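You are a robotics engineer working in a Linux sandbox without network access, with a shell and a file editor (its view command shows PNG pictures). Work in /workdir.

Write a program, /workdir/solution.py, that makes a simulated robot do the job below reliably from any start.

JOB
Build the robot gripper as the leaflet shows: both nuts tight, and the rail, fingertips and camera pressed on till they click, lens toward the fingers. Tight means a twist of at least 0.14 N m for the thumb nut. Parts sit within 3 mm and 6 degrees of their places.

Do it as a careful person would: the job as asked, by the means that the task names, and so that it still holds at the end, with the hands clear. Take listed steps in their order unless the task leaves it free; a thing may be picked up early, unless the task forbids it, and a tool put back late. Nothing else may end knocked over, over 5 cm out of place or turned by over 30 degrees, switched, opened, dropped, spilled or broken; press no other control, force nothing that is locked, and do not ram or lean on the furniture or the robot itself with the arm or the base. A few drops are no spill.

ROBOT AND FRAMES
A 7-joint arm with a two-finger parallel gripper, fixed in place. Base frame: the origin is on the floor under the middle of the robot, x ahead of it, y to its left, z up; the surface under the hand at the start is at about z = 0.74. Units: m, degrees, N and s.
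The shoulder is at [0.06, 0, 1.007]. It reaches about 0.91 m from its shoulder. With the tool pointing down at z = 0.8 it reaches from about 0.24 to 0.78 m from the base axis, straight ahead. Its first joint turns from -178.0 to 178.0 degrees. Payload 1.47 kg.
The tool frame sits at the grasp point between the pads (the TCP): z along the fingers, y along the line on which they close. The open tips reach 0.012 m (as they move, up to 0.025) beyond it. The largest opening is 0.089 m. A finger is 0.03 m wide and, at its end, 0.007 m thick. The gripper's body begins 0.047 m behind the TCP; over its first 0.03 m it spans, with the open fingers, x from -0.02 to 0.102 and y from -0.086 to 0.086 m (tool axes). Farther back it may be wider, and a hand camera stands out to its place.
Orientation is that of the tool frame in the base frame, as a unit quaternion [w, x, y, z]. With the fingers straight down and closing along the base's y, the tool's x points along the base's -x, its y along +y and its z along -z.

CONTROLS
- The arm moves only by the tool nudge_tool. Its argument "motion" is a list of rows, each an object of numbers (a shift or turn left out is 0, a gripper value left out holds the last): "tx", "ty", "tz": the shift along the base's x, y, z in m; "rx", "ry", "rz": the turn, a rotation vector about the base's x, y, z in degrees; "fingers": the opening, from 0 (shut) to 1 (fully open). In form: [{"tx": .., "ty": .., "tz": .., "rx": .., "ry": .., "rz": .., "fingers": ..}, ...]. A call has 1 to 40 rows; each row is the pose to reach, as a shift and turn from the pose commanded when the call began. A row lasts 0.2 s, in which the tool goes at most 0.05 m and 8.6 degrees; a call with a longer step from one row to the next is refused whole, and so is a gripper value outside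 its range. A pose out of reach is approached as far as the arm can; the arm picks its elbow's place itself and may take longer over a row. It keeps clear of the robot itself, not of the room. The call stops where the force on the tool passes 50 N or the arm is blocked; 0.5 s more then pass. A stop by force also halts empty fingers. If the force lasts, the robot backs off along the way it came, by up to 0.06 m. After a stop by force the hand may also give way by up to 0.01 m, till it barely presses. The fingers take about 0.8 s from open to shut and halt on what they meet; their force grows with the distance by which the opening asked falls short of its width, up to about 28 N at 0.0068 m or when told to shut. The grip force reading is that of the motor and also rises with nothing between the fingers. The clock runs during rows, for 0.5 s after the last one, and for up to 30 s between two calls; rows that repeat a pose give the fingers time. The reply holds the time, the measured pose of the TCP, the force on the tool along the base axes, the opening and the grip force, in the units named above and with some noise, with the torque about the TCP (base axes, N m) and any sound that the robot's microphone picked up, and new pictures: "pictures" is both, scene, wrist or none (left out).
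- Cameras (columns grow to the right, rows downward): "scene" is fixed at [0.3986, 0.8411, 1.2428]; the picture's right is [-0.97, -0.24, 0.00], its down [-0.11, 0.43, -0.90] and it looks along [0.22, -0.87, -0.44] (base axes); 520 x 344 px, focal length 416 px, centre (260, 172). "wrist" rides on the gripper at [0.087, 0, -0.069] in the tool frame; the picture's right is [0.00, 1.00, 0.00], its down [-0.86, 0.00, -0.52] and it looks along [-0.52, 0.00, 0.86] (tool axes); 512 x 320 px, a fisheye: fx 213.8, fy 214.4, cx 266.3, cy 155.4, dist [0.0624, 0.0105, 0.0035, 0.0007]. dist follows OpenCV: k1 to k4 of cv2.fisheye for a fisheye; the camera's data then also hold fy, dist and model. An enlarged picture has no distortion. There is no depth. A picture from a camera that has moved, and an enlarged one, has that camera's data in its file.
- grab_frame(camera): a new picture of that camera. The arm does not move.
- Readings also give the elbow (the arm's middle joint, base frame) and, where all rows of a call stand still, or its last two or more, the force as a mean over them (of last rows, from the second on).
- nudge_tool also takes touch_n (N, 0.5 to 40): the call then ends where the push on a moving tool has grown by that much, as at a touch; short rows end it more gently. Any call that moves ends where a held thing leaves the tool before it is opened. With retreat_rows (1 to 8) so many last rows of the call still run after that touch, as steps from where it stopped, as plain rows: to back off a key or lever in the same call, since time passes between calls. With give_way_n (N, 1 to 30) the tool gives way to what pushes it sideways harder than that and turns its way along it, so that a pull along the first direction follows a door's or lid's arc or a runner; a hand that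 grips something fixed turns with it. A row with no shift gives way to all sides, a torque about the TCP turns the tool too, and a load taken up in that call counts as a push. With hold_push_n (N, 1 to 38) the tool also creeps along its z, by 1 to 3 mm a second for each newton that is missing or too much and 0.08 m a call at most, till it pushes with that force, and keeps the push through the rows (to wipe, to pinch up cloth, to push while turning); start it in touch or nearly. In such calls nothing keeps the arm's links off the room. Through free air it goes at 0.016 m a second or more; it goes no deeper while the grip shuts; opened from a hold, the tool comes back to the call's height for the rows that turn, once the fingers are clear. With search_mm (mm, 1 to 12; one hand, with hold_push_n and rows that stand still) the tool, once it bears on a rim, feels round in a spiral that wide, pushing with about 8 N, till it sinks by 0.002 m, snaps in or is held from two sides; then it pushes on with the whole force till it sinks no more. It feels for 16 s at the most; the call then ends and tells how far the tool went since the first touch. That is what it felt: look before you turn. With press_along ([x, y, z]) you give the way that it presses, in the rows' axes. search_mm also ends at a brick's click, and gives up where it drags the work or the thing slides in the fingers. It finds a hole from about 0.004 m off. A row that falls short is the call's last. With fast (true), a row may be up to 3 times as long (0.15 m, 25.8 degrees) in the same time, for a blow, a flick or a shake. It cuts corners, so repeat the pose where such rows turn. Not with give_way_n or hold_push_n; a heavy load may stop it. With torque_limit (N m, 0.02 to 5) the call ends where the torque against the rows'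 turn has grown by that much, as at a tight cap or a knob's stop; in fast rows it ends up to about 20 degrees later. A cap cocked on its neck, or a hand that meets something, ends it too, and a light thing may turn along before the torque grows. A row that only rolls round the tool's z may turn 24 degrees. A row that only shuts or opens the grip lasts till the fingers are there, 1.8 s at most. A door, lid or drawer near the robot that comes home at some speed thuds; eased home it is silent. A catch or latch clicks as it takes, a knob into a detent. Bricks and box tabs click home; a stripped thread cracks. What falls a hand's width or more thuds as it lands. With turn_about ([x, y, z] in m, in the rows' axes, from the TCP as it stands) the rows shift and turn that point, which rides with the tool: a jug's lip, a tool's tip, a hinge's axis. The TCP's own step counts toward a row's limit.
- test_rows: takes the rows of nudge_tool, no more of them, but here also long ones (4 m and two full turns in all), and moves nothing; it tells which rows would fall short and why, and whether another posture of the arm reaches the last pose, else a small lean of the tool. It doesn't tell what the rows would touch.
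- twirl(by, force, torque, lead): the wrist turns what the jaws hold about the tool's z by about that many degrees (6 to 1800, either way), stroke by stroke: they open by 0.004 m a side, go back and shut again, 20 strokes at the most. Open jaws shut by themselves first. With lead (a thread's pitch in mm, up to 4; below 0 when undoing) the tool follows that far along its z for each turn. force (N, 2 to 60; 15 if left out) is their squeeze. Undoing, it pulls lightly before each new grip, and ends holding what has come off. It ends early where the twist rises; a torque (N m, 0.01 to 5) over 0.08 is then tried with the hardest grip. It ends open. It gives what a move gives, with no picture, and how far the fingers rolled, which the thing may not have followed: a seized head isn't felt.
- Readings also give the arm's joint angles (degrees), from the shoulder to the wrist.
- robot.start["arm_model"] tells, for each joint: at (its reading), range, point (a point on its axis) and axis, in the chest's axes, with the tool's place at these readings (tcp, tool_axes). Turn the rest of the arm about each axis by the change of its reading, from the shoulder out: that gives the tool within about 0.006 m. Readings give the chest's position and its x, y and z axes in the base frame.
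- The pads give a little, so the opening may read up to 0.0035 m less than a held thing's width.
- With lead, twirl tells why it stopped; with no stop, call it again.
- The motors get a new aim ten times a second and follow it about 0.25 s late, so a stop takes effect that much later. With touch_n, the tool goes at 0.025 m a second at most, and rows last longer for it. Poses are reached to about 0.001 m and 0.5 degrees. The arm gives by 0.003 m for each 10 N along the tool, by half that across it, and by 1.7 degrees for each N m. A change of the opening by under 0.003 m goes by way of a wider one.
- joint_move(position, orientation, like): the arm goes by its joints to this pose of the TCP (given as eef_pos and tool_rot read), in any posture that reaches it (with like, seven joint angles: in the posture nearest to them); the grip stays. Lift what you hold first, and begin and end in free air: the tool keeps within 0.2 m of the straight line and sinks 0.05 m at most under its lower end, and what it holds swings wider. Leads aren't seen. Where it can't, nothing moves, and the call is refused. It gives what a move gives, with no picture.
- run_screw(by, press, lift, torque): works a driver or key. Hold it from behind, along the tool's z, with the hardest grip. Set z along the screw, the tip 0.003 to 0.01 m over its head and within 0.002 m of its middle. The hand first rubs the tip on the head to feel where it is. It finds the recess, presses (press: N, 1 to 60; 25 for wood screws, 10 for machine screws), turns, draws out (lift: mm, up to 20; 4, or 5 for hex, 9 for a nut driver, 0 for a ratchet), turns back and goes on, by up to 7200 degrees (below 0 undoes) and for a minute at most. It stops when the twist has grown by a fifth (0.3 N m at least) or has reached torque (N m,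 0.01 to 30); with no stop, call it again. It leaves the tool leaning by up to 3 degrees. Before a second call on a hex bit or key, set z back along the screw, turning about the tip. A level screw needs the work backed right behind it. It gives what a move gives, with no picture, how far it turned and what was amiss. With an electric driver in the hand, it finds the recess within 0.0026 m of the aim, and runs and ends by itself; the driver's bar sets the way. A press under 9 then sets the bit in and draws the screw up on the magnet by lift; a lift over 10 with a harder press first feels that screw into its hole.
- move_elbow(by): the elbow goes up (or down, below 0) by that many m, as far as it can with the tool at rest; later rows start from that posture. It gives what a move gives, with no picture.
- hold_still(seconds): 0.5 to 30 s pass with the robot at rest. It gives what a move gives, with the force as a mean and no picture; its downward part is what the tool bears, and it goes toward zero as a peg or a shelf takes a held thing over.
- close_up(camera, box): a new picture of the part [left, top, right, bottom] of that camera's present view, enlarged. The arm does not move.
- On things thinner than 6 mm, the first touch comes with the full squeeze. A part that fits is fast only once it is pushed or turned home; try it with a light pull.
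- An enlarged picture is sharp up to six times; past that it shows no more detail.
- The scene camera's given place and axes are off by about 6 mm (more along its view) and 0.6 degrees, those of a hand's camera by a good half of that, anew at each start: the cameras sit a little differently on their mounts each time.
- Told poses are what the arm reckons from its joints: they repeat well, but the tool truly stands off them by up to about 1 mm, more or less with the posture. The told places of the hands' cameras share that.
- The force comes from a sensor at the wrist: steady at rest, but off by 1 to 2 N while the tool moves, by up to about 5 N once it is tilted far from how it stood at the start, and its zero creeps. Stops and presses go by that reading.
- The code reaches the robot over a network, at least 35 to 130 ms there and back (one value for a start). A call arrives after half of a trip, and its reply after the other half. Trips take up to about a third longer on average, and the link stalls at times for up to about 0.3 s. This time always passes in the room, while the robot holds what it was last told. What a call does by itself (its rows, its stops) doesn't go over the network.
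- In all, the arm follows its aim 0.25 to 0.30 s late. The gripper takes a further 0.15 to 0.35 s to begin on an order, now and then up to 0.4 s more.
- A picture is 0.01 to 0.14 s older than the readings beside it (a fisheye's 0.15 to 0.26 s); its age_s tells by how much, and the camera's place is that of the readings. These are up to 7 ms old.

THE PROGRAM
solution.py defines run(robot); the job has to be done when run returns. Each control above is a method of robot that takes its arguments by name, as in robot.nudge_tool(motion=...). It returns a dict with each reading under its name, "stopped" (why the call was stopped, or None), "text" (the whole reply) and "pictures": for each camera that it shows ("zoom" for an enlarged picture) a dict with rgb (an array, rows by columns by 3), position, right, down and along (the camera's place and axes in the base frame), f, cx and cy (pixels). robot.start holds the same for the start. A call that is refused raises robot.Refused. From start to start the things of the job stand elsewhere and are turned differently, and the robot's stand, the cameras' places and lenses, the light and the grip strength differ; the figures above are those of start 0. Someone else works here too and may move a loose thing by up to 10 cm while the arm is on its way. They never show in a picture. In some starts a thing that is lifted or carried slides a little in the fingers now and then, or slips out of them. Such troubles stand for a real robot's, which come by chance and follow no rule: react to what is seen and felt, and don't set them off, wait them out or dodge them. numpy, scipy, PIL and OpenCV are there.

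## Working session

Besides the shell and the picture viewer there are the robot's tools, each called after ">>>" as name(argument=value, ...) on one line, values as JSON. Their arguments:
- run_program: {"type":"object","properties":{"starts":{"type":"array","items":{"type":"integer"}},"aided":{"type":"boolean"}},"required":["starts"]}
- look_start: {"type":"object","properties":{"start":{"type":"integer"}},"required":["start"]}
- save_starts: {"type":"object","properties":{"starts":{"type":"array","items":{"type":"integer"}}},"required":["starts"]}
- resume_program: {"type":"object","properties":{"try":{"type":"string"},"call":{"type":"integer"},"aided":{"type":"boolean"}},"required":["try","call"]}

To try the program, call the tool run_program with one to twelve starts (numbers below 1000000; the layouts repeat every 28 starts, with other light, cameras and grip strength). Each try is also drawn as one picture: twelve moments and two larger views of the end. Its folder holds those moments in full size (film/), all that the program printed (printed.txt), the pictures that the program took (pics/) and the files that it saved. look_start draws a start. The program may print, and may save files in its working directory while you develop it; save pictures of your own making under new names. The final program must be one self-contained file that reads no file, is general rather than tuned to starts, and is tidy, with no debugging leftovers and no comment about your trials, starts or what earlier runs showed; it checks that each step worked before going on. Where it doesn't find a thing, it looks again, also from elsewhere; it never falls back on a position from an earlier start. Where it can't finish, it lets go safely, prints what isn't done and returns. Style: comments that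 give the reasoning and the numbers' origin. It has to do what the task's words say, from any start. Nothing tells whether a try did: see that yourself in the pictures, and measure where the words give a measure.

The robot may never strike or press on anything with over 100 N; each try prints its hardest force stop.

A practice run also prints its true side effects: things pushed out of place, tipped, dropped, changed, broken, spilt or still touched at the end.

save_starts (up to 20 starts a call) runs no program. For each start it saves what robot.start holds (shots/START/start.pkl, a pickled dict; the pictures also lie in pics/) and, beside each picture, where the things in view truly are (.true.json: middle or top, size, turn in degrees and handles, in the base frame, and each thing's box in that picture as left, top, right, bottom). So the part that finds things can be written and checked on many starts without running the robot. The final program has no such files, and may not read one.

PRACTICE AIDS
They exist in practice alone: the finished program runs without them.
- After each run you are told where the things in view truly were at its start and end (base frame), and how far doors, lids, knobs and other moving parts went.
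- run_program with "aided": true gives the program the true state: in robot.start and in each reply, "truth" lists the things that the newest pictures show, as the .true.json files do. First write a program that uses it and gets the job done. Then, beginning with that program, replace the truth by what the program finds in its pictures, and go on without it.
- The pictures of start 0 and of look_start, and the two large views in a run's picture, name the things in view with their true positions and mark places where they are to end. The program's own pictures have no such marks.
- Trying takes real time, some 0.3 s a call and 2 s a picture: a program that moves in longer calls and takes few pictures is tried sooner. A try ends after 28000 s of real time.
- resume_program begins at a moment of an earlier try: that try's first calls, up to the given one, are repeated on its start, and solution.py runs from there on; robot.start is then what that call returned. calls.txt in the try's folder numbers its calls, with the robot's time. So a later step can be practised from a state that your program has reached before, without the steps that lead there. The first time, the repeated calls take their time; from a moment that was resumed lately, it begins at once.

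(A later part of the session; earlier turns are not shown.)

```bash
cd /workdir && ls && wc -l src/*.py && cat mk.sh && ls dev runs | head -100
```

```text
dev
mk.sh
pics
runs
shots
solution.py
src
start0
   202 src/a_geom.py
   153 src/b_parts.py
   181 src/c_view.py
    77 src/d_hand.py
   173 src/e_arm.py
    67 src/f_table.py
   196 src/g_find.py
   121 src/h_room.py
   169 src/i_grasp.py
   234 src/j_scene.py
   185 src/k_plan.py
    60 src/l_steps.py
   123 src/m_work.py
   157 src/n_work.py
   277 src/o_build.py
  2375 total
#!/bin/bash
# mk.sh [RESUME state path] [UNTIL] [extra dev file]: traced dev build.   ./mk.sh final : the plain program
cd /workdir
if [ "$1" = final ]; then cat src/*.py > solution.py
else (cat src/*.py; echo "RESUME='${1:+/workdir/$1}'; UNTIL=${2:-99}"; [ -n "$3" ] && cat dev/$3; cat dev/trace.py) > solution.py; fi
python -m py_compile solution.py && rm -rf __pycache__
dev:
ba.pkl
ba.py
cam0.py
collect.py
dims.py
exp1.py
exp2.py
exp3.py
fingercal.py
holds.py
holds2.py
leafA.png
leafB.png
lib.py
rect.py
scenes.py
shapes.py
sheet.py
slib.py
stats.py
sum.sh
t_bad.py
t_brace.py
t_cal.py
t_det.py
t_det2.py
t_edge.py
t_err.py
t_fit.py
t_free.py
t_map.py
t_plan.py
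t_post.py
t_refine.py
t_route.py
t_show.py
tr.sh
trace.py
truth.py
vlib.py

runs:
002_start1
004_start0
005_start0
006_start0
007_start13
008_start13
009_start1
009_start13
009_start26
009_start9
010_start13
011_start0
011_start4
012_start1
012_start10
012_start11
012_start12
012_start13
012_start2
012_start3
012_start5
012_start6
012_start7
012_start8
012_start9
013_start2
014_start2
015_start0
015_start8
016_start0
016_start11
016_start2
016_start26
016_start6
016_start8
017_start29
017_start32
017_start33
017_start35
017_start39
017_start48
017_start51
017_start52
```

```bash
cd /workdir && cat src/a_geom.py src/b_parts.py
```

```text
import collections
import functools
import itertools
import math
import re

import cv2
import numpy as np
from scipy.spatial import ConvexHull
from scipy.spatial.transform import Rotation

MM = 1e-3
UP = np.array([0.0, 0.0, 1.0])


# ---------------------------------------------------------------------------
# Rigid motions. A pose is a 4 x 4 matrix, in metres; angles are in degrees.
# ---------------------------------------------------------------------------

def pose(rot=None, at=(0, 0, 0)):
    T = np.eye(4)
    if rot is not None:
        T[:3, :3] = rot
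    T[:3, 3] = at
    return T


def turn(axis, angle):
    c, s = math.cos(math.radians(angle)), math.sin(math.radians(angle))
    return np.array({'x': [[1, 0, 0], [0, c, -s], [0, s, c]],
                     'y': [[c, 0, s], [0, 1, 0], [-s, 0, c]],
                     'z': [[c, -s, 0], [s, c, 0], [0, 0, 1]]}[axis], float)


def inverse(T):
    return pose(T[:3, :3].T, -T[:3, :3].T @ T[:3, 3])


def apply(T, points):
    return np.asarray(points) @ T[:3, :3].T + T[:3, 3]


def shifted(T, by):
    return pose(T[:3, :3], T[:3, 3] + by)


def raised(T, mm):
    return shifted(T, mm * MM * UP)


def rotvec(rot):
    return Rotation.from_matrix(rot).as_rotvec()


def twisted(T, step, about):
    """T shifted by step[:3] and turned by the rotation vector step[3:] about a point."""
    rot = Rotation.from_rotvec(step[3:]).as_matrix()
    return pose(rot @ T[:3, :3], rot @ (T[:3, 3] - about) + about + step[:3])


def angle_between(A, B):
    cosine = (np.trace(A[:3, :3].T @ B[:3, :3]) - 1) / 2
    return math.degrees(math.acos(min(1.0, max(-1.0, cosine))))


def heading(vector):
    return math.degrees(math.atan2(vector[1], vector[0]))


def unit(v):
    return v / (np.linalg.norm(v, axis=-1, keepdims=True) + 1e-12)


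# ---------------------------------------------------------------------------
# Solids: unions of convex prisms, with prisms cut out of them. Sizes in mm.
# ---------------------------------------------------------------------------

def rect(width, depth, radius=0.0, at=(0, 0), steps=4):
    """Outline of a rectangle with round corners, counter-clockwise."""
    points = []
    for k, (sx, sy) in enumerate(((1, 1), (-1, 1), (-1, -1), (1, -1))):
        for a in np.radians(90 * k + np.linspace(0, 90, steps + 1 if radius else 1)):
            p = (at[0] + sx * (width / 2 - radius) + radius * math.cos(a),
                 at[1] + sy * (depth / 2 - radius) + radius * math.sin(a))
            if not points or min(math.dist(p, points[-1]), math.dist(p, points[0])) > 1e-6:
                points.append(p)
    return points


def disc(diameter, at=(0, 0), steps=4):
    return rect(diameter, diameter, diameter / 2, at, steps)


class Prism:
    """A convex outline drawn out along an axis; without a colour it is a hollow."""
    AXES = {'z': (0, 1, 2), 'y': (0, 2, 1), 'x': (1, 2, 0)}

    def __init__(self, outline, low, high, colour=None, axis='z'):
        self.outline = np.array(outline, float) * MM
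        self.low, self.high, self.colour = low * MM, high * MM, colour
        self.frame = np.eye(3)[list(self.AXES[axis])]
        self.sides = np.roll(self.outline, -1, 0) - self.outline
        self.normals = unit(self.sides[:, ::-1] * (1, -1))
        self.offsets = (self.normals * self.outline).sum(1)

    def contains(self, points):
        local = points @ self.frame.T
        inside = (local[:, 2] > self.low) & (local[:, 2] < self.high)
        inside[inside] = (local[inside, :2] @ self.normals.T < self.offsets).all(1)
        return inside

    def corners(self):
        return np.vstack([np.c_[self.outline, np.full(len(self.outline), h)]
                          for h in (self.low, self.high)]) @ self.frame

    def edges(self):
        """Each edge as its two ends, the normals of its two faces, and whether it is rounded."""
        for i, (p, side, n) in enumerate(zip(self.outline, self.sides, self.normals)):
            before = self.normals[i - 1]
            yield np.array([(*p, self.low), (*p, self.high), (*before, 0), (*n, 0)]) @ self.frame, before @ n > 0.9
            for h, way in ((self.low, -1), (self.high, 1)):
                yield np.array([(*p, h), (*(p + side), h), (0, 0, way), (*n, 0)]) @ self.frame, False


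class Solid:
    """A shape with what vision and planning need: edge points, surface points and a voxel grid."""

    def __init__(self, prisms, spacing=1.5, voxel=0.5):
        self.prisms, self.voxel = prisms, voxel * MM
        self.corners = np.vstack([p.corners() for p in prisms if p.colour])
        self.low, self.high = self.corners.min(0), self.corners.max(0)
        self.centre = (self.low + self.high) / 2
        self.radius = np.linalg.norm(self.high - self.low) / 2
        self.sample_edges(spacing * MM)
        self.grid = None

    def material(self, points):
        """For each point the number of the prism that fills it, or -1."""
        which = np.full(len(points), -1)
        for k, prism in enumerate(self.prisms):
            which[prism.contains(points)] = k if prism.colour else -1
        return which

    def sample_edges(self, spacing):
        rows = []
        for prism in self.prisms:
            for (a, b, n1, n2), rounded in prism.edges():
                count = max(1, round(np.linalg.norm(b - a) / spacing))
                rows += [(*(a + (b - a) * (k + 0.5) / count), *unit(b - a), *n1, *n2, rounded)
                         for k in range(count)]
        rows = np.array(rows)
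        # Two faces part the space round an edge into four wedges. It is a true
        # edge of the solid where one or three of them are filled.
        point, n1, n2 = rows[:, :3], rows[:, 6:9], rows[:, 9:12]
        outward, across = unit(n1 + n2), unit(n1 - n2)
        probes = (-outward, -across, across, outward)
        filled = np.stack([self.material(point + 0.05 * MM * way) >= 0 for way in probes], 1)
        keep = filled.sum(1) % 2 == 1
        self.points, self.tangents = point[keep], rows[keep, 3:6]
        self.n1, self.n2, self.rounded, self.filled = n1[keep], n2[keep], rows[keep, 12] > 0, filled[keep]

    def facing(self, eye):
        """Which edge points face the eye (given in the solid's frame), and which of them are outline."""
        sight = eye - self.points
        wedge = 2 * ((sight * self.n1).sum(1) > 0) + ((sight * self.n2).sum(1) > 0)
        rows = np.arange(len(wedge))
        front = ~self.filled[rows, wedge]
        outline = front & ~self.filled[rows, 3 - wedge]
        return np.where(self.rounded, outline, front), outline

    def voxels(self):
        if self.grid is None:
            axes = [np.arange(a + self.voxel / 2, b, self.voxel) for a, b in zip(self.low, self.high)]
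            grid = np.zeros([len(a) for a in axes], bool)
            for prism in self.prisms:
                order = prism.frame.argmax(1)
                u, v, w = (axes[k] for k in order)
                # Half a voxel is shaved off, so that a line of sight along a face stays free.
                shave = self.voxel * (0.5 if prism.colour else -0.5)
                plane = np.stack(np.meshgrid(u, v, indexing='ij'), -1)
                inside = (plane @ prism.normals.T < prism.offsets - shave).all(-1)
                block = inside[..., None] & (w > prism.low + shave) & (w < prism.high - shave)
                grid[block.transpose(np.argsort(order))] = bool(prism.colour)
            self.grid = np.pad(grid, 1)
        return self.grid

    def occupies(self, points):
        grid = self.voxels()
        index = np.clip(((points - self.low) / self.voxel + 1).astype(int), 0, np.array(grid.shape) - 1)
        return grid[index[..., 0], index[..., 1], index[..., 2]]

    def hides(self, points, eye):
        """Which of the points (in the solid's frame) it hides from the eye."""
        way = unit(eye - points) + 1e-9
        a, b = (self.low - points) / way, (self.high - points) / way
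        near = np.maximum(np.minimum(a, b).max(1), self.voxel)
        far = np.minimum(np.maximum(a, b).min(1), np.linalg.norm(eye - points, axis=1))
        hidden = far > near
        if hidden.any():
            along = near[hidden, None] + (far - near)[hidden, None] * np.linspace(0, 1, 28) ** 1.5
            hidden[hidden] = self.occupies(points[hidden, None] + along[..., None] * way[hidden, None]).any(1)
        return hidden


# ---------------------------------------------------------------------------
# The kit. Sizes are in mm, measured in enlarged pictures. Each part's frame has
# its origin in the middle of its underside and stands as in the leaflet, with
# x along the rail and y toward the camera post.
# ---------------------------------------------------------------------------

def at(x=0.0, y=0.0, z=0.0, yaw=0.0):
    return pose(turn('z', yaw), np.array([x, y, z]) * MM)


class Grip:
    """Two opposite faces to hold: the axis across them, and the box (mm) that they bound, slanted about x."""

    def __init__(self, axis, x, y, z, cost=0.0, slant=0.0):
        box = np.array([(-v, v) if np.isscalar(v) else v for v in (x, y, z)]) * MM
        # In the grip's frame, as in the tool's, the fingers close along y.
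        rot = {'x': turn('z', 90), 'y': np.eye(3), 'z': turn('x', 90)}[axis]
        self.frame, self.cost = pose(turn('x', slant) @ rot, box.mean(1)), cost
        self.size = np.abs(rot.T @ np.ptp(box, axis=1))


class Kind(Solid):
    """A kind of part. Its twins are the turns that leave it the same; lies is how it is laid out."""

    def __init__(self, name, prisms, grips=(), twins=(), lies=np.eye(3), **options):
        super().__init__(prisms, **options)
        self.name, self.colour, self.grips = name, prisms[0].colour, grips
        self.twins, self.usual = [np.eye(4), *twins], self.resting(lies)

    def resting(self, rot):
        """The pose in which the part, so turned, stands on the plane z = 0 over the origin."""
        return pose(rot, (*-(rot @ self.centre)[:2], -(self.corners @ rot[2]).min()))

    def flipped(self, T):
        """The pose turned end for end in each of three ways; all of them fill the same box."""
        return [T @ pose(turn(axis, 180), self.centre - turn(axis, 180) @ self.centre) for axis in 'xyz']

    def weight_at(self):
        return self.low + (np.argwhere(self.voxels()).mean(0) - 0.5) * self.voxel

    def steadiness(self, rot):
        """By how many degrees the part, standing so turned, may tilt before it falls over."""
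        arms = (self.corners - self.weight_at) @ rot.T
        feet = arms[arms[:, 2] < arms[:, 2].min() + 0.15 * MM]
        margin = -ConvexHull(feet[:, :2], qhull_options='QJ').equations[:, 2].max()
        return math.degrees(math.atan2(margin, -arms[:, 2].min()))

    def rests(self):
        """The ways in which the part can stand or lie on a table, the usual one first."""
        found = [self.usual]
        for down in ConvexHull(self.corners).equations[:, :3]:
            rot = Rotation.align_vectors([-UP], [down])[0].as_matrix()
            known = any((rest @ twin)[2, :3] @ down < -0.998 for rest in found for twin in self.twins)
            if not known and self.steadiness(rot) > 3:
                found.append(self.resting(rot))
        return found


HALF_TURN = [at(yaw=180)]
SIDES = (1, -1)


def peg(width, depth, middle, low, high, colour, chamfer=1.2):
    """An upright peg, and the four hollows that chamfer its end."""
    prisms = [Prism(rect(width, depth, 0, middle), low, high, colour)]
    for (axis, size, centre), s in itertools.product(zip('yx', (width, depth), middle), SIDES):
        side = centre + s * size / 2
        prisms.append(Prism([(side, high - chamfer), (side, high), (side - s * chamfer, high)][::s], -25, 25, axis=axis))
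    return prisms


FOOT = Kind('foot', [
    Prism(rect(169.8, 110, 9.8), 2, 15.9, 'slate'),
    Prism(rect(140, 80), 0, 2, 'slate'),
    *(Prism(disc(6, (62 * s, 0)), 15.9, 31, 'pin') for s in SIDES)], twins=HALF_TURN, spacing=2.5)
HOUSING = Kind('housing', [
    Prism(rect(149.65, 25.8, 12.9, steps=6), 0, 5.75, 'blue'),
    Prism(rect(49.75, 46.7, 2.8), 0, 35.75, 'blue'),
    Prism(rect(25.9, 43.9, 1, (0, 31.95)), 0, 23.7, 'blue'),
    Prism(rect(28.8, 34.7), 6, 35.75),
    Prism(rect(16.6, 12.4, 0, (0, 44)), 6, 23.7),
    *(Prism(disc(6.9, (62 * s, 0)), 0, 5.75) for s in SIDES)],
    [Grip('x', 24.9, 20, (8, 35.7)), Grip('y', 22, 23.4, (25, 35.7), 0.3), Grip('x', 13, (25, 53), (0, 23.7), 1),
     Grip('y', (28, 62), 12.9, (0, 5.7), 2), Grip('y', (-62, -28), 12.9, (0, 5.7), 2)], spacing=2)
NUT = Kind('nut', [
    Prism(disc(21.3, steps=6), 3.6, 13.5, 'brass'),
    Prism(disc(16.3, steps=6), 0, 3.6, 'brass'),
    Prism(disc(6.7), 0, 13.5)],
    [Grip('y', 2, 10.9, (3.6, 13.5)), Grip('z', 6, 6, (0, 13.7), 0.5)],
    [at(yaw=a) for a in range(15, 360, 15)])
SERVO = Kind('servo', [
    Prism(rect(28, 34), 0, 39.6, 'black'),
    *peg(6.1, 10, (0, 0), 39.6, 53.2, 'brass')],
    [Grip('x', 14, 17, (0, 39.6)), Grip('y', 14, 17, (0, 39.6))], HALF_TURN)
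RAIL = Kind('rail', [
    Prism(rect(183.75, 47.2, 2.9), 0, 9.55, 'steel'),
    *(Prism(rect(61.8, 47.2, 3.1, (60.98 * s, 0)), 9.55, 15.5, 'steel') for s in SIDES),
    Prism(rect(171.1, 31), 9.55, 15.5),
    Prism(rect(28.75, 34.7), 0, 9.55)],
    [Grip('y', 28, 23.6, (0, 9.5)), Grip('y', (33, 88), 23.6, (0, 15.5), 2), Grip('y', (-88, -33), 23.6, (0, 15.5), 2)],
    HALF_TURN, spacing=2.5)
CRANK = Kind('crank', [
    Prism(rect(17.8, 53.9, 8.9, steps=5), 0, 9.5, 'red'),
    Prism(rect(6.5, 10.45), 0, 9.5),
    *(Prism(disc(5, (0, 18 * s)), 9.5, 19.9, 'pin') for s in SIDES)],
    [Grip('x', 8.9, 18, (0, 9.5)), Grip('y', 2, 27, (0, 9.5), 1)], HALF_TURN)
SLIDER = Kind('slider', [
    Prism(rect(48, 30.1, 2), 0, 9.75, 'white'),
    Prism(rect(28, 30.1, 2, (10, 0)), 9.75, 27.75, 'white'),
    Prism(rect(14.6, 20.5, 0, (10, 0)), 10, 27.75),
    Prism(disc(5, (-16, 8)), 9.75, 20.1, 'pin')],
    [Grip('y', (-2, 22), 15, (0, 27.7)), Grip('x', (-4, 24), 13, (11, 27.7), 0.5), Grip('x', 24, 13, (0, 9.7), 0.5),
     Grip('z', (-2, 22), 14, (0, 27.8), 0.5)])
LINK = Kind('link', [
    Prism(rect(59, 12.9, 6.45, steps=5), 0, 7.6, 'yellow'),
    *(Prism(disc(6.15, (23 * s, 0)), 0, 7.6) for s in SIDES)],
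    [Grip('y', 23, 6.45, (0, 7.6)), Grip('x', 29.5, 2, (0, 7.6), 1)],
    HALF_TURN + [pose(turn(axis, 180), (0, 0, 7.6 * MM)) for axis in 'xy'])
FINGER = Kind('finger', [
    Prism([(-10.7, 18), (10.6, 18), (10.9, 38.6), (-4.4, 65.1), (-21.7, 65.1), (-21.45, 56.9)], -9.9, 9.9, 'orange', 'y'),
    Prism(rect(14, 19.8), 0, 18, 'orange'),
    *peg(8.1, 14, (-12.9, 0), 65.1, 84, 'orange')],
    [Grip('x', (-17, -9), 7, (66, 83)), Grip('x', 7, 9.9, (0, 17), 0.3), Grip('y', (-13, 3), 9.9, (30, 62))],
    lies=turn('x', 90))
FINGER_PEG = Solid(FINGER.prisms[1:2], spacing=1)
FINGERTIP = Kind('fingertip', [
    Prism(rect(17.8, 23.9, 2.1), 0, 31.5, 'black'),
    Prism(rect(8.7, 14.6), 0, 18)],
    [Grip('x', 8.9, 10, (0, 31.5)), Grip('y', 7, 12, (0, 31.5)), Grip('z', 8, 11, (0, 31.5), 0.5)], HALF_TURN)
POST = Kind('post', [
    Prism(rect(16, 12), 0, 49.5, 'green'),
    Prism([(-6, 49.5), (6, 49.5), (20, 81.5), (8, 81.5)], -8, 8, 'green', 'x'),
    *peg(10, 8.1, (0, 14), 81.5, 93.8, 'green')],
    [Grip('x', 8, (6, 15), (66, 81)), Grip('x', 8, 6, (22, 49), 0.3), Grip('x', 5, (10, 18), (82.5, 93), 0.6),
     Grip('y', 5, (10, 18), (82.5, 93), 0.8), Grip('y', 8, 6, (10, 46), 0.8),
     Grip('y', 8, (1.5, 12.5), (51, 80), 0.8, slant=-23.6)])
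CAMERA = Kind('camera', [
    Prism(rect(41.6, 24, 4), 0, 30.1, 'grey'),
    Prism(disc(17.7, (0, 17.6)), -17.8, -12, 'black', 'y'),
    Prism(rect(10.6, 8.7), 0, 12)],
    [Grip('x', 20.8, 8, (0, 30)), Grip('y', 7, (-17.8, 12), (11, 24), 1.5), Grip('z', 18, 10, (0, 30.1), 0.5)])

# What stands on the table besides: the post's rack, and the leaflet, which leans back from its lower edge.
RACK = Kind('rack', [
    Prism(rect(200, 60, 5), 0, 16, 'wood'),
    *(Prism(rect(15, 21, 0, (x, 0)), 4, 16) for x in (-50, 20))], spacing=2.5)
LEAFLET = Kind('leaflet', [Prism([(0, 0), (3, 0), (135, 264), (132, 264)], -210, 210, 'paper', 'x')],
               spacing=6, voxel=2)
POST_IN_RACK = at(75, 0, 4)
```

```bash
cd /workdir && cat src/c_view.py src/g_find.py
```

```text
# ---------------------------------------------------------------------------
# Pictures, and fitting a solid's edges to them
# ---------------------------------------------------------------------------

# The hand camera in the tool frame as the data sheet gives it: right, down, along, place.
NOMINAL_MOUNT = pose(np.array([[0, 1, 0], [-0.8559, 0, -0.5172], [-0.5172, 0, 0.8559]]).T, (0.0868, 0, -0.0688))


class View:
    """An enlarged (distortion-free) picture of the hand camera, taken with the TCP at a given place."""

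    def __init__(self, picture, tcp, mount):
        # A picture's axes are given to more places than the tool's own reading.
        axes = Rotation.from_matrix(np.c_[picture['right'], picture['down'], picture['along']]).as_matrix()
        self.tool = pose(axes @ NOMINAL_MOUNT[:3, :3].T, tcp)
        self.f, self.middle = picture['f'], np.array([picture['cx'], picture['cy']]) - 0.5
        self.size = np.array(picture['rgb'].shape[1::-1])
        # On a logarithmic scale an edge is as strong in shadow as in full light.
        self.log = np.log(picture['rgb'].astype(np.float32) + 12)
        self.blurred = {}
        self.place(mount)

    def place(self, mount):
        self.camera = self.tool @ mount
        self.eye = self.camera[:3, 3]

    def level(self, point, height):
        """A point found at a wrong height shows that the camera's distance is off. Mend that; returns the shift."""
        shift = self.onto(self.project(point), height) - point
        self.place(inverse(self.tool) @ shifted(self.camera, shift))
        return shift

    def project(self, points):
        local = (points - self.eye) @ self.camera[:3, :3]
        depth = np.maximum(local[..., 2:], 0.01)
        return local[..., :2] / depth * self.f + self.middle

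    def sight(self, pixels):
        rays = (np.asarray(pixels, float) - self.middle) / self.f
        return np.concatenate([rays, np.ones_like(rays[..., :1])], -1) @ self.camera[:3, :3].T

    def onto(self, pixels, height):
        way = self.sight(pixels)
        return self.eye + way * (height - self.eye[2]) / np.minimum(way[..., 2:], -0.05)

    def within(self, pixels, margin=3):
        return ((pixels > margin) & (pixels < self.size - 1 - margin)).all(-1)

    def smooth(self, sigma):
        if sigma not in self.blurred:
            self.blurred[sigma] = cv2.GaussianBlur(self.log, (0, 0), sigma)
        return self.blurred[sigma]


def lookup(image, pixels):
    flat = pixels.reshape(-1, pixels.shape[-2], 2).astype(np.float32)
    values = cv2.remap(image, flat, None, cv2.INTER_LINEAR, borderMode=cv2.BORDER_REPLICATE)
    return values.reshape(pixels.shape[:-1] + image.shape[2:])


def contrast(step):
    """The size of a step in log colour. A change of hue counts more: shadows and gloss have little."""
    grey = step.mean(-1, keepdims=True)
    return np.sqrt(grey[..., 0] ** 2 + 2.0 * ((step - grey) ** 2).sum(-1))


def seen_edges(view, group, motion, others):
    """The edge points of a moved group that the view should show, with their directions and worth.

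    The points are given as they stood before the motion. An outline is worth more than an edge
    between two faces of one colour, which the light may hide.
    """
    placed = [(solid, motion @ T) for solid, T in group]
    rows = []
    for (solid, T), (_, before) in zip(placed, group):
        eye = apply(inverse(T), view.eye)
        front, outline = solid.facing(eye)
        front &= view.within(view.project(apply(T, solid.points)))
        # An edge that points at the camera has no length to be seen.
        front &= np.abs((unit(eye - solid.points) * solid.tangents).sum(1)) < 0.95
        rows.append(np.c_[apply(before, solid.points[front]), solid.tangents[front] @ before[:3, :3].T,
                          np.where(outline[front], 1.0, 0.4)])
    rows = np.vstack(rows)
    for solid, T in [*placed, *others]:
        back = inverse(T)
        rows = rows[~solid.hides(apply(back @ motion, rows[:, :3]), apply(back, view.eye))]
    return rows[:, :3], rows[:, 3:6], rows[:, 6]


def match_edges(view, points, tangents, reach):
    """Look across each projected edge point, up to reach (m) either way, for the picture's edge.

    Returns how far off it lies (m), along which direction in space, and a weight for its clearness.
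    """
    pixels = view.project(points)
    along = unit(view.project(points + MM * tangents) - pixels)
    normal = along[:, ::-1] * (1, -1)
    span = max(2.5, reach * view.f / np.median(np.linalg.norm(points - view.eye, axis=1)))
    stride = max(0.5, span / 16)
    offsets = np.arange(-math.ceil(span / stride) - 2, math.ceil(span / stride) + 3) * stride
    image = view.smooth(1.0 if stride < 1.5 else 2.0)
    line = pixels[:, None] + offsets[:, None] * normal[:, None]
    profile = sum(lookup(image, line + k * along[:, None]) for k in (-2, 0, 2)) / 3
    slope = contrast(profile[:, 2:] - profile[:, :-2]) / (2 * min(stride, 1.5))
    left, mid, right = slope[:, :-2], slope[:, 1:-1], slope[:, 2:]
    offsets = offsets[2:-2]
    peak = (mid >= left) & (mid > right)
    merit = peak * mid / (mid + 0.03) * np.exp(-(offsets / span) ** 2)
    rows, best = np.arange(len(points)), merit.argmax(1)
    a, b, c = left[rows, best], mid[rows, best], right[rows, best]
    offset = offsets[best] + stride * np.clip((a - c) / np.minimum(2 * (a - 2 * b + c), -1e-9), -0.5, 0.5)
    # Picture grain alone makes slopes of about 0.006 a pixel.
    weight = peak[rows, best] * np.clip((b - 0.006) / 0.02, 0, 1)
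    across = np.c_[normal, -(normal * (pixels - view.middle)).sum(1) / view.f] @ view.camera[:3, :3].T
    depth = (points - view.eye) @ view.camera[:3, 2]
    return offset * depth / view.f / np.linalg.norm(across, axis=1), unit(across), weight


class Fit(collections.namedtuple('Fit', 'motion borne expected')):
    """A motion, and how many edge points the pictures bear out after it, of how many that they should show."""

    @property
    def share(self):
        return self.borne / max(self.expected, 1)

    @property
    def evidence(self):
        return self.borne - 0.5 * self.expected


UNITS = np.repeat([MM, math.radians(1)], 3)
FINE = (2, 1.2, 0.8, 0.5, 0.5)


def fit(views, group, frame, doubt, reaches, others=()):
    """Move a rigid group of (solid, pose) pairs till its edges lie on those of the pictures.

    doubt says how far the group may be off, along (mm) and about (degrees) the axes of frame.
    reaches (mm) say how far each round looks for the edges. The others may hide some of them.
    """
    about, axes = frame[:3, 3], np.kron(np.eye(2), frame[:3, :3])
    prior = axes @ np.diag((np.array(doubt) * UNITS) ** -2.0) @ axes.T
    motion, total, since = np.eye(4), np.zeros(6), math.inf
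    size = max(np.linalg.norm(apply(T, solid.centre) - about) + solid.radius for solid, T in group)
    for reach in np.array(reaches) * MM:
        if since > 2 * MM:
            seen, since = [seen_edges(view, group, motion, others) for view in views], 0
        normal, slope, borne, expected = prior.copy(), -prior @ total, 0, 0
        for view, (points, tangents, worth) in zip(views, seen):
            if len(points) < 4:
                continue
            points = apply(motion, points)
            off, across, weight = match_edges(view, points, tangents @ motion[:3, :3].T, reach)
            pixel = np.linalg.norm(points - view.eye, axis=1) / view.f
            borne += worth @ ((np.abs(off) < np.maximum(0.4 * MM, pixel)) * np.minimum(1, 2 * weight))
            expected += worth.sum()
            # An edge is found to about 0.1 mm, but neighbours err alike, so a picture counts as 60 points.
            weight = weight / (1 + (off / np.maximum(0.4 * reach, pixel)) ** 2) ** 2
            weight *= min(1, 60 / len(points)) / np.maximum(0.1 * MM, 0.4 * pixel) ** 2
            rows = np.c_[across, np.cross(points - about, across)]
            normal += rows.T @ (rows * weight[:, None])
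            slope += rows.T @ (weight * off)
        step = np.linalg.solve(normal, slope)
        motion, total, about = twisted(motion, step, about), total + step, about + step[:3]
        since += np.linalg.norm(step[:3]) + size * np.linalg.norm(step[3:])
    return Fit(motion, borne, expected)


def wide_fit(views, group, frame, doubt, others=()):
    """A fit that may have far to go. Edges that run side by side can trap it, so a poor one starts anew from around."""
    reaches = (max(3, 1.2 * max(doubt[:3])), 3, *FINE)
    best = fit(views, group, frame, doubt, reaches, others)
    for step in np.vstack([np.diag(doubt), -np.diag(doubt)]):
        if best.share < 0.88 and np.abs(step).max() >= 2:
            start = frame @ twisted(np.eye(4), 1.5 * step * UNITS, np.zeros(3)) @ inverse(frame)
            result = fit(views, [(solid, start @ T) for solid, T in group], start @ frame, doubt, reaches, others)
            if result.share > best.share + 0.04 and result.borne > best.borne:
                best = result._replace(motion=result.motion @ start)
    return best


# ---------------------------------------------------------------------------
# Finding things: colour gives the spot, the silhouette the turn, the edges the pose
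# ---------------------------------------------------------------------------

# Each colour against the table's beside it, in log units: red, blue, and the range of brightness.
TINTS = {'red': (1.05, 0.03, -1.5, 0.3), 'orange': (0.69, -0.68, -1.3, 0.4), 'blue': (-0.25, 0.52, -1.8, 0.3),
         'yellow': (0.30, -1.27, -1.1, 0.4), 'brass': (0.33, -0.74, -1.2, 0.5), 'green': (-0.43, -0.38, -1.4, 0.3),
         'wood': (0.35, -0.31, -0.9, 0.5), 'black': (0.12, 0.10, -3.0, -0.5), 'slate': (0.10, 0.12, -0.8, 0.35),
         'grey': (0.10, 0.12, -0.9, 0.45), 'steel': (0.11, 0.09, -0.8, 0.8), 'white': (0.13, 0.06, -1.0, 1.0),
         'paper': (0.17, 0.01, -0.7, 1.0)}


def green_of(views):
    """The table's hue under this light: the commonest among the greener half of the pictures."""
    hues = np.vstack([hue(view.smooth(2.0)[::8, ::8]).reshape(-1, 2) for view in views])
    return commonest(hues[hues.sum(1) <= np.median(hues.sum(1))])


class Scan:
    """A view at half size, with each pixel's colour taken against that of the table around it."""

    def __init__(self, view, green, gap):
        self.view, self.hand = view, (hand_shadow(gap), view.tool)
        log = cv2.resize(view.smooth(1.0), None, fx=0.5, fy=0.5, interpolation=cv2.INTER_AREA)
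        image = np.dstack([hue(log), log.mean(-1)])
        self.size = np.array(image.shape[1::-1])
        self.ground = view.onto(np.indices(self.size).T * 2 + 0.5, TABLE_Z)
        back = inverse(view.tool)
        self.open = ~self.hand[0].hides(apply(back, self.ground.reshape(-1, 3)), apply(back, view.eye))
        self.open = self.open.reshape(image.shape[:2])
        bare = np.linalg.norm(image[..., :2] - green, axis=-1) < 0.08
        for _ in range(2):
            weight = cv2.erode((bare & self.open).astype(np.float32), np.ones((5, 5))) + 1e-6
            sums = np.dstack([image * weight[..., None], weight])
            sums = cv2.blur(cv2.blur(sums, (61, 61)), (61, 61)) + 0.01 * sums.mean((0, 1))
            self.tint = image - sums[..., :3] / sums[..., 3:]
            bare = (np.linalg.norm(self.tint[..., :2], axis=-1) < 0.06) & (np.abs(self.tint[..., 2]) < 0.7)
        self.bare = bare & self.open

    def coloured(self, colour):
        """Where the colour shows. Shade takes up to 40 % off a hue's strength."""
        *own, dark, bright = TINTS[colour]
        own, hues = np.array(own), self.tint[..., :2]
        strength = np.clip(hues @ own / (own @ own), 0.6 if own @ own > 0.1 else 1, 1.1)
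        near = np.linalg.norm(hues - strength[..., None] * own, axis=-1) < 0.075 + 0.08 * np.linalg.norm(own)
        return near & (self.tint[..., 2] > dark) & (self.tint[..., 2] < bright) & self.open & ~self.bare

    def silhouette(self, solid, T, corner=(0, 0), size=None, hollows=False):
        """A mask of the solid, or of those of its hollows that go right through it."""
        mask = np.zeros((self.size if size is None else size)[::-1], np.uint8)
        for prism in solid.prisms:
            if (prism.colour is None and prism.low == 0 and prism.high < 0.01) if hollows else prism.colour:
                pixels = (self.view.project(apply(T, prism.corners())) - 0.5) / 2 - corner
                cv2.fillConvexPoly(mask, cv2.convexHull((pixels * 8).astype(np.int32)), 1, shift=3)
        return mask

    def fill(self, kind, T):
        """Pixel counts: of the kind's colour, of bare table and in all, within the silhouette and just round it."""
        mask = self.silhouette(kind, T)
        inside = cv2.erode(mask, np.ones((3, 3))) > self.silhouette(kind, T, hollows=True)
        ring = cv2.dilate(mask, np.ones((11, 11))) > cv2.dilate(mask, np.ones((5, 5)))
        fields = np.array([self.coloured(kind.colour), self.bare, self.open])
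        return np.array([fields[:, inside].sum(1), fields[:, ring].sum(1)])

    def shows(self, kind, T):
        """The share of a thing that is in the picture and clear of the hand."""
        pixels = (self.view.project(apply(T, kind.points)) / 2).astype(int)
        x, y = pixels[self.view.within(pixels * 2)].T
        return self.open[y, x].sum() / len(pixels)

    def guesses(self, kind, rests, known, floor):
        """Rough poses for the kind at each patch of its colour that no known thing explains.

        floor tells the height at which a thing would lie at a given point, or None off the table.
        """
        mask = self.coloured(kind.colour)
        for other, T in known:
            if np.linalg.norm(np.subtract(TINTS[other.colour][:2], TINTS[kind.colour][:2])) < 0.6 or other is LEAFLET:
                mask &= cv2.dilate(self.silhouette(other, T), np.ones((3, 3))) == 0
        mask = cv2.morphologyEx(mask.astype(np.uint8), cv2.MORPH_OPEN, np.ones((3, 3)))
        field = mask.astype(np.float32) - self.bare
        _, _, boxes, middles = cv2.connectedComponentsWithStats(mask)
        for (left, top, width, height, area), middle in zip(boxes[1:], middles[1:]):
            level = floor(self.view.onto(middle * 2 + 0.5, TABLE_Z + 0.01))
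            if level is not None:
                patch = (np.array([left, top]), np.array([width, height]), area, middle)
                found = [g for rest in rests for g in self.turned(kind, shifted(rest, level * UP), patch, field)]
                found.sort(key=lambda g: -g[0])
                yield [T for score, T in found[:6 + 2 * len(rests)] if score > max(0.4, found[0][0] - 0.2)]

    def turned(self, kind, rest, patch, field):
        """For each turn of a resting kind, the place where its silhouette covers the patch best."""
        corner, extent, area, middle = patch
        height = apply(rest, kind.centre)[2]
        seed = self.view.onto(middle * 2 + 0.5, height)
        half = int(0.65 * self.view.f * kind.radius / ((seed - self.view.eye) @ self.view.camera[:3, 2])) + 4
        if half > 200:
            return
        middle, size = middle.round().astype(int), np.array([2 * half + 1] * 2)
        slack = np.maximum(extent // 2, half // 2)
        around = cv2.warpAffine(field, np.c_[np.eye(2), half + slack - middle], size + 2 * slack, flags=cv2.INTER_NEAREST)
        upright = sum(np.allclose(rest[2, :3], (rest @ twin)[2, :3], atol=0.01) for twin in kind.twins)
        for yaw in np.arange(0, 360 / upright, 7.5 if kind.radius > 0.06 else 15):
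            T = pose(turn('z', yaw)) @ rest
            T = shifted(T, seed - apply(T, kind.centre))
            inside = self.silhouette(kind, T, middle - half, size)
            if not 0.3 * inside.sum() < area < 8 * inside.sum():
                continue
            ring = cv2.dilate(inside, np.ones((7, 7))) - inside
            match = cv2.matchTemplate(around, inside - np.float32(0.4) * ring, cv2.TM_CCORR)
            _, best, _, where = cv2.minMaxLoc(match)
            there = self.view.onto((middle + where - slack) * 2 + 0.5, height)
            yield best / (inside.sum() + 0.4 * ring.sum()), shifted(T, there - seed)


def settled(views, kind, T, others, shift=8, reaches=(6, 4, 3, 2, 1.2, 1)):
    """Fit a thing that lies on a level surface of known height."""
    result = fit(views, [(kind, T)], pose(at=apply(T, kind.centre)), (shift, shift, 0.02, 0.02, 0.02, 1.5 * shift),
                 reaches, others)
    return result.motion @ T, result


def merit(scans, kind, T, known):
    """How well the scans bear out a thing in this pose, from 0 to 1.

    Its edges must be there, its colour must fill it and not go on beyond it, and one scan must show most of it.
    """
    (own, bare, whole), (beyond, _, ring) = sum(scan.fill(kind, T) for scan in scans)
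    fits = [settled([scan.view], kind, T, [scan.hand, *known], 2, (2, 1.2, 1))[1] for scan in scans]
    borne = sum(result.borne for result in fits)
    if whole < 20 or borne < 12:
        return 0.0
    share = borne / sum(result.expected for result in fits)
    colour = min(1, (own - 2 * bare) / (0.8 * whole)) - max(0, 1.5 * beyond / ring - 0.15)
    return math.sqrt(share * max(0, colour)) * min(1, max(scan.shows(kind, T) for scan in scans) / 0.8)


def sightings(scans, kind, rests, known, floor):
    """The places where the scans show a thing of this kind, as (merit, pose), the best first."""
    found = []
    for scan in scans:
        for guesses in scan.guesses(kind, rests, known, floor):
            fits = [settled([scan.view], kind, T, [scan.hand]) for T in guesses]
            for T, result in sorted(fits, key=lambda f: -f[1].share * f[1].borne ** 0.25)[:4]:
                if result.share > 0.3 and not any(alike(kind, T, other) for _, other in found):
                    showing = [s for s in scans if s.shows(kind, T) > 0.2]
                    T, _ = settled([s.view for s in showing], kind, T, known, 3, (3, 2, 2))
                    found.append((merit(showing or [scan], kind, T, known), T))
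    found.sort(key=lambda f: -f[0])
    return [f for k, f in enumerate(found) if all(apart(kind, f[1], T) > 0.6 * kind.radius for _, T in found[:k])]


def alike(kind, A, B):
    return apart(kind, A, B) < 0.003 and min(angle_between(A @ twin, B) for twin in kind.twins) < 8


def apart(kind, A, B):
    return np.linalg.norm(apply(A, kind.centre) - apply(B, kind.centre))


def table_points(scans):
    """Points of the table that the scans show bare."""
    patches = [cv2.erode(scan.bare.astype(np.uint8), np.ones((7, 7)))[::3, ::3] > 0 for scan in scans]
    return np.vstack([scan.ground[::3, ::3][patch] for scan, patch in zip(scans, patches)])[:, :2]


def leaflet_places(scans):
    """The leaflet's pose, from the longest straight border of paper and table that is no table edge.

    Where not all of its lower edge was seen, there is a pose for each end that it may have.
    """
    border = []
    for scan in scans:
        paper = cv2.morphologyEx(scan.coloured('paper').astype(np.uint8), cv2.MORPH_OPEN, np.ones((2, 2)))
        table = cv2.morphologyEx(scan.bare.astype(np.uint8), cv2.MORPH_OPEN, np.ones((5, 5)))
        border.append(scan.ground[(paper > 0) & (cv2.dilate(table, np.ones((5, 5))) > 0)][:, :2])
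    border = np.unique((np.vstack(border) / 0.003).round(), axis=0) * 0.003
    hull = ConvexHull(table_points(scans)).equations
    inner = border[(border @ hull[:, :2].T + hull[:, 2]).max(1) < -0.02]
    if len(inner) < 60:
        return []
    ways = np.array([turn('z', a)[:2, 0] for a in np.arange(-100, 100, 0.5)])
    bins = np.arange(0.5, 1.2, 0.003)
    votes = np.array([np.convolve(np.histogram(inner @ way, bins)[0], (1, 1, 1), 'same') for way in ways])
    k, n = np.unravel_index(votes.argmax(), votes.shape)
    back, along = ways[k], ways[k][::-1] * (1, -1)
    edge = border[np.abs(border @ back - bins[n] - 0.0015) < 0.005]
    marks = np.sort(edge @ along)
    held = np.searchsorted(marks, marks + 0.425) - np.arange(len(marks))
    first, last = marks[held.argmax()], marks[held.argmax() + held.max() - 1]
    if last - first < 0.15:
        return []
    return [pose(turn('z', heading(along)), (*(back * np.median(edge @ back) + along * middle), TABLE_Z))
            for middle in (first + 0.21, last - 0.21)]
```

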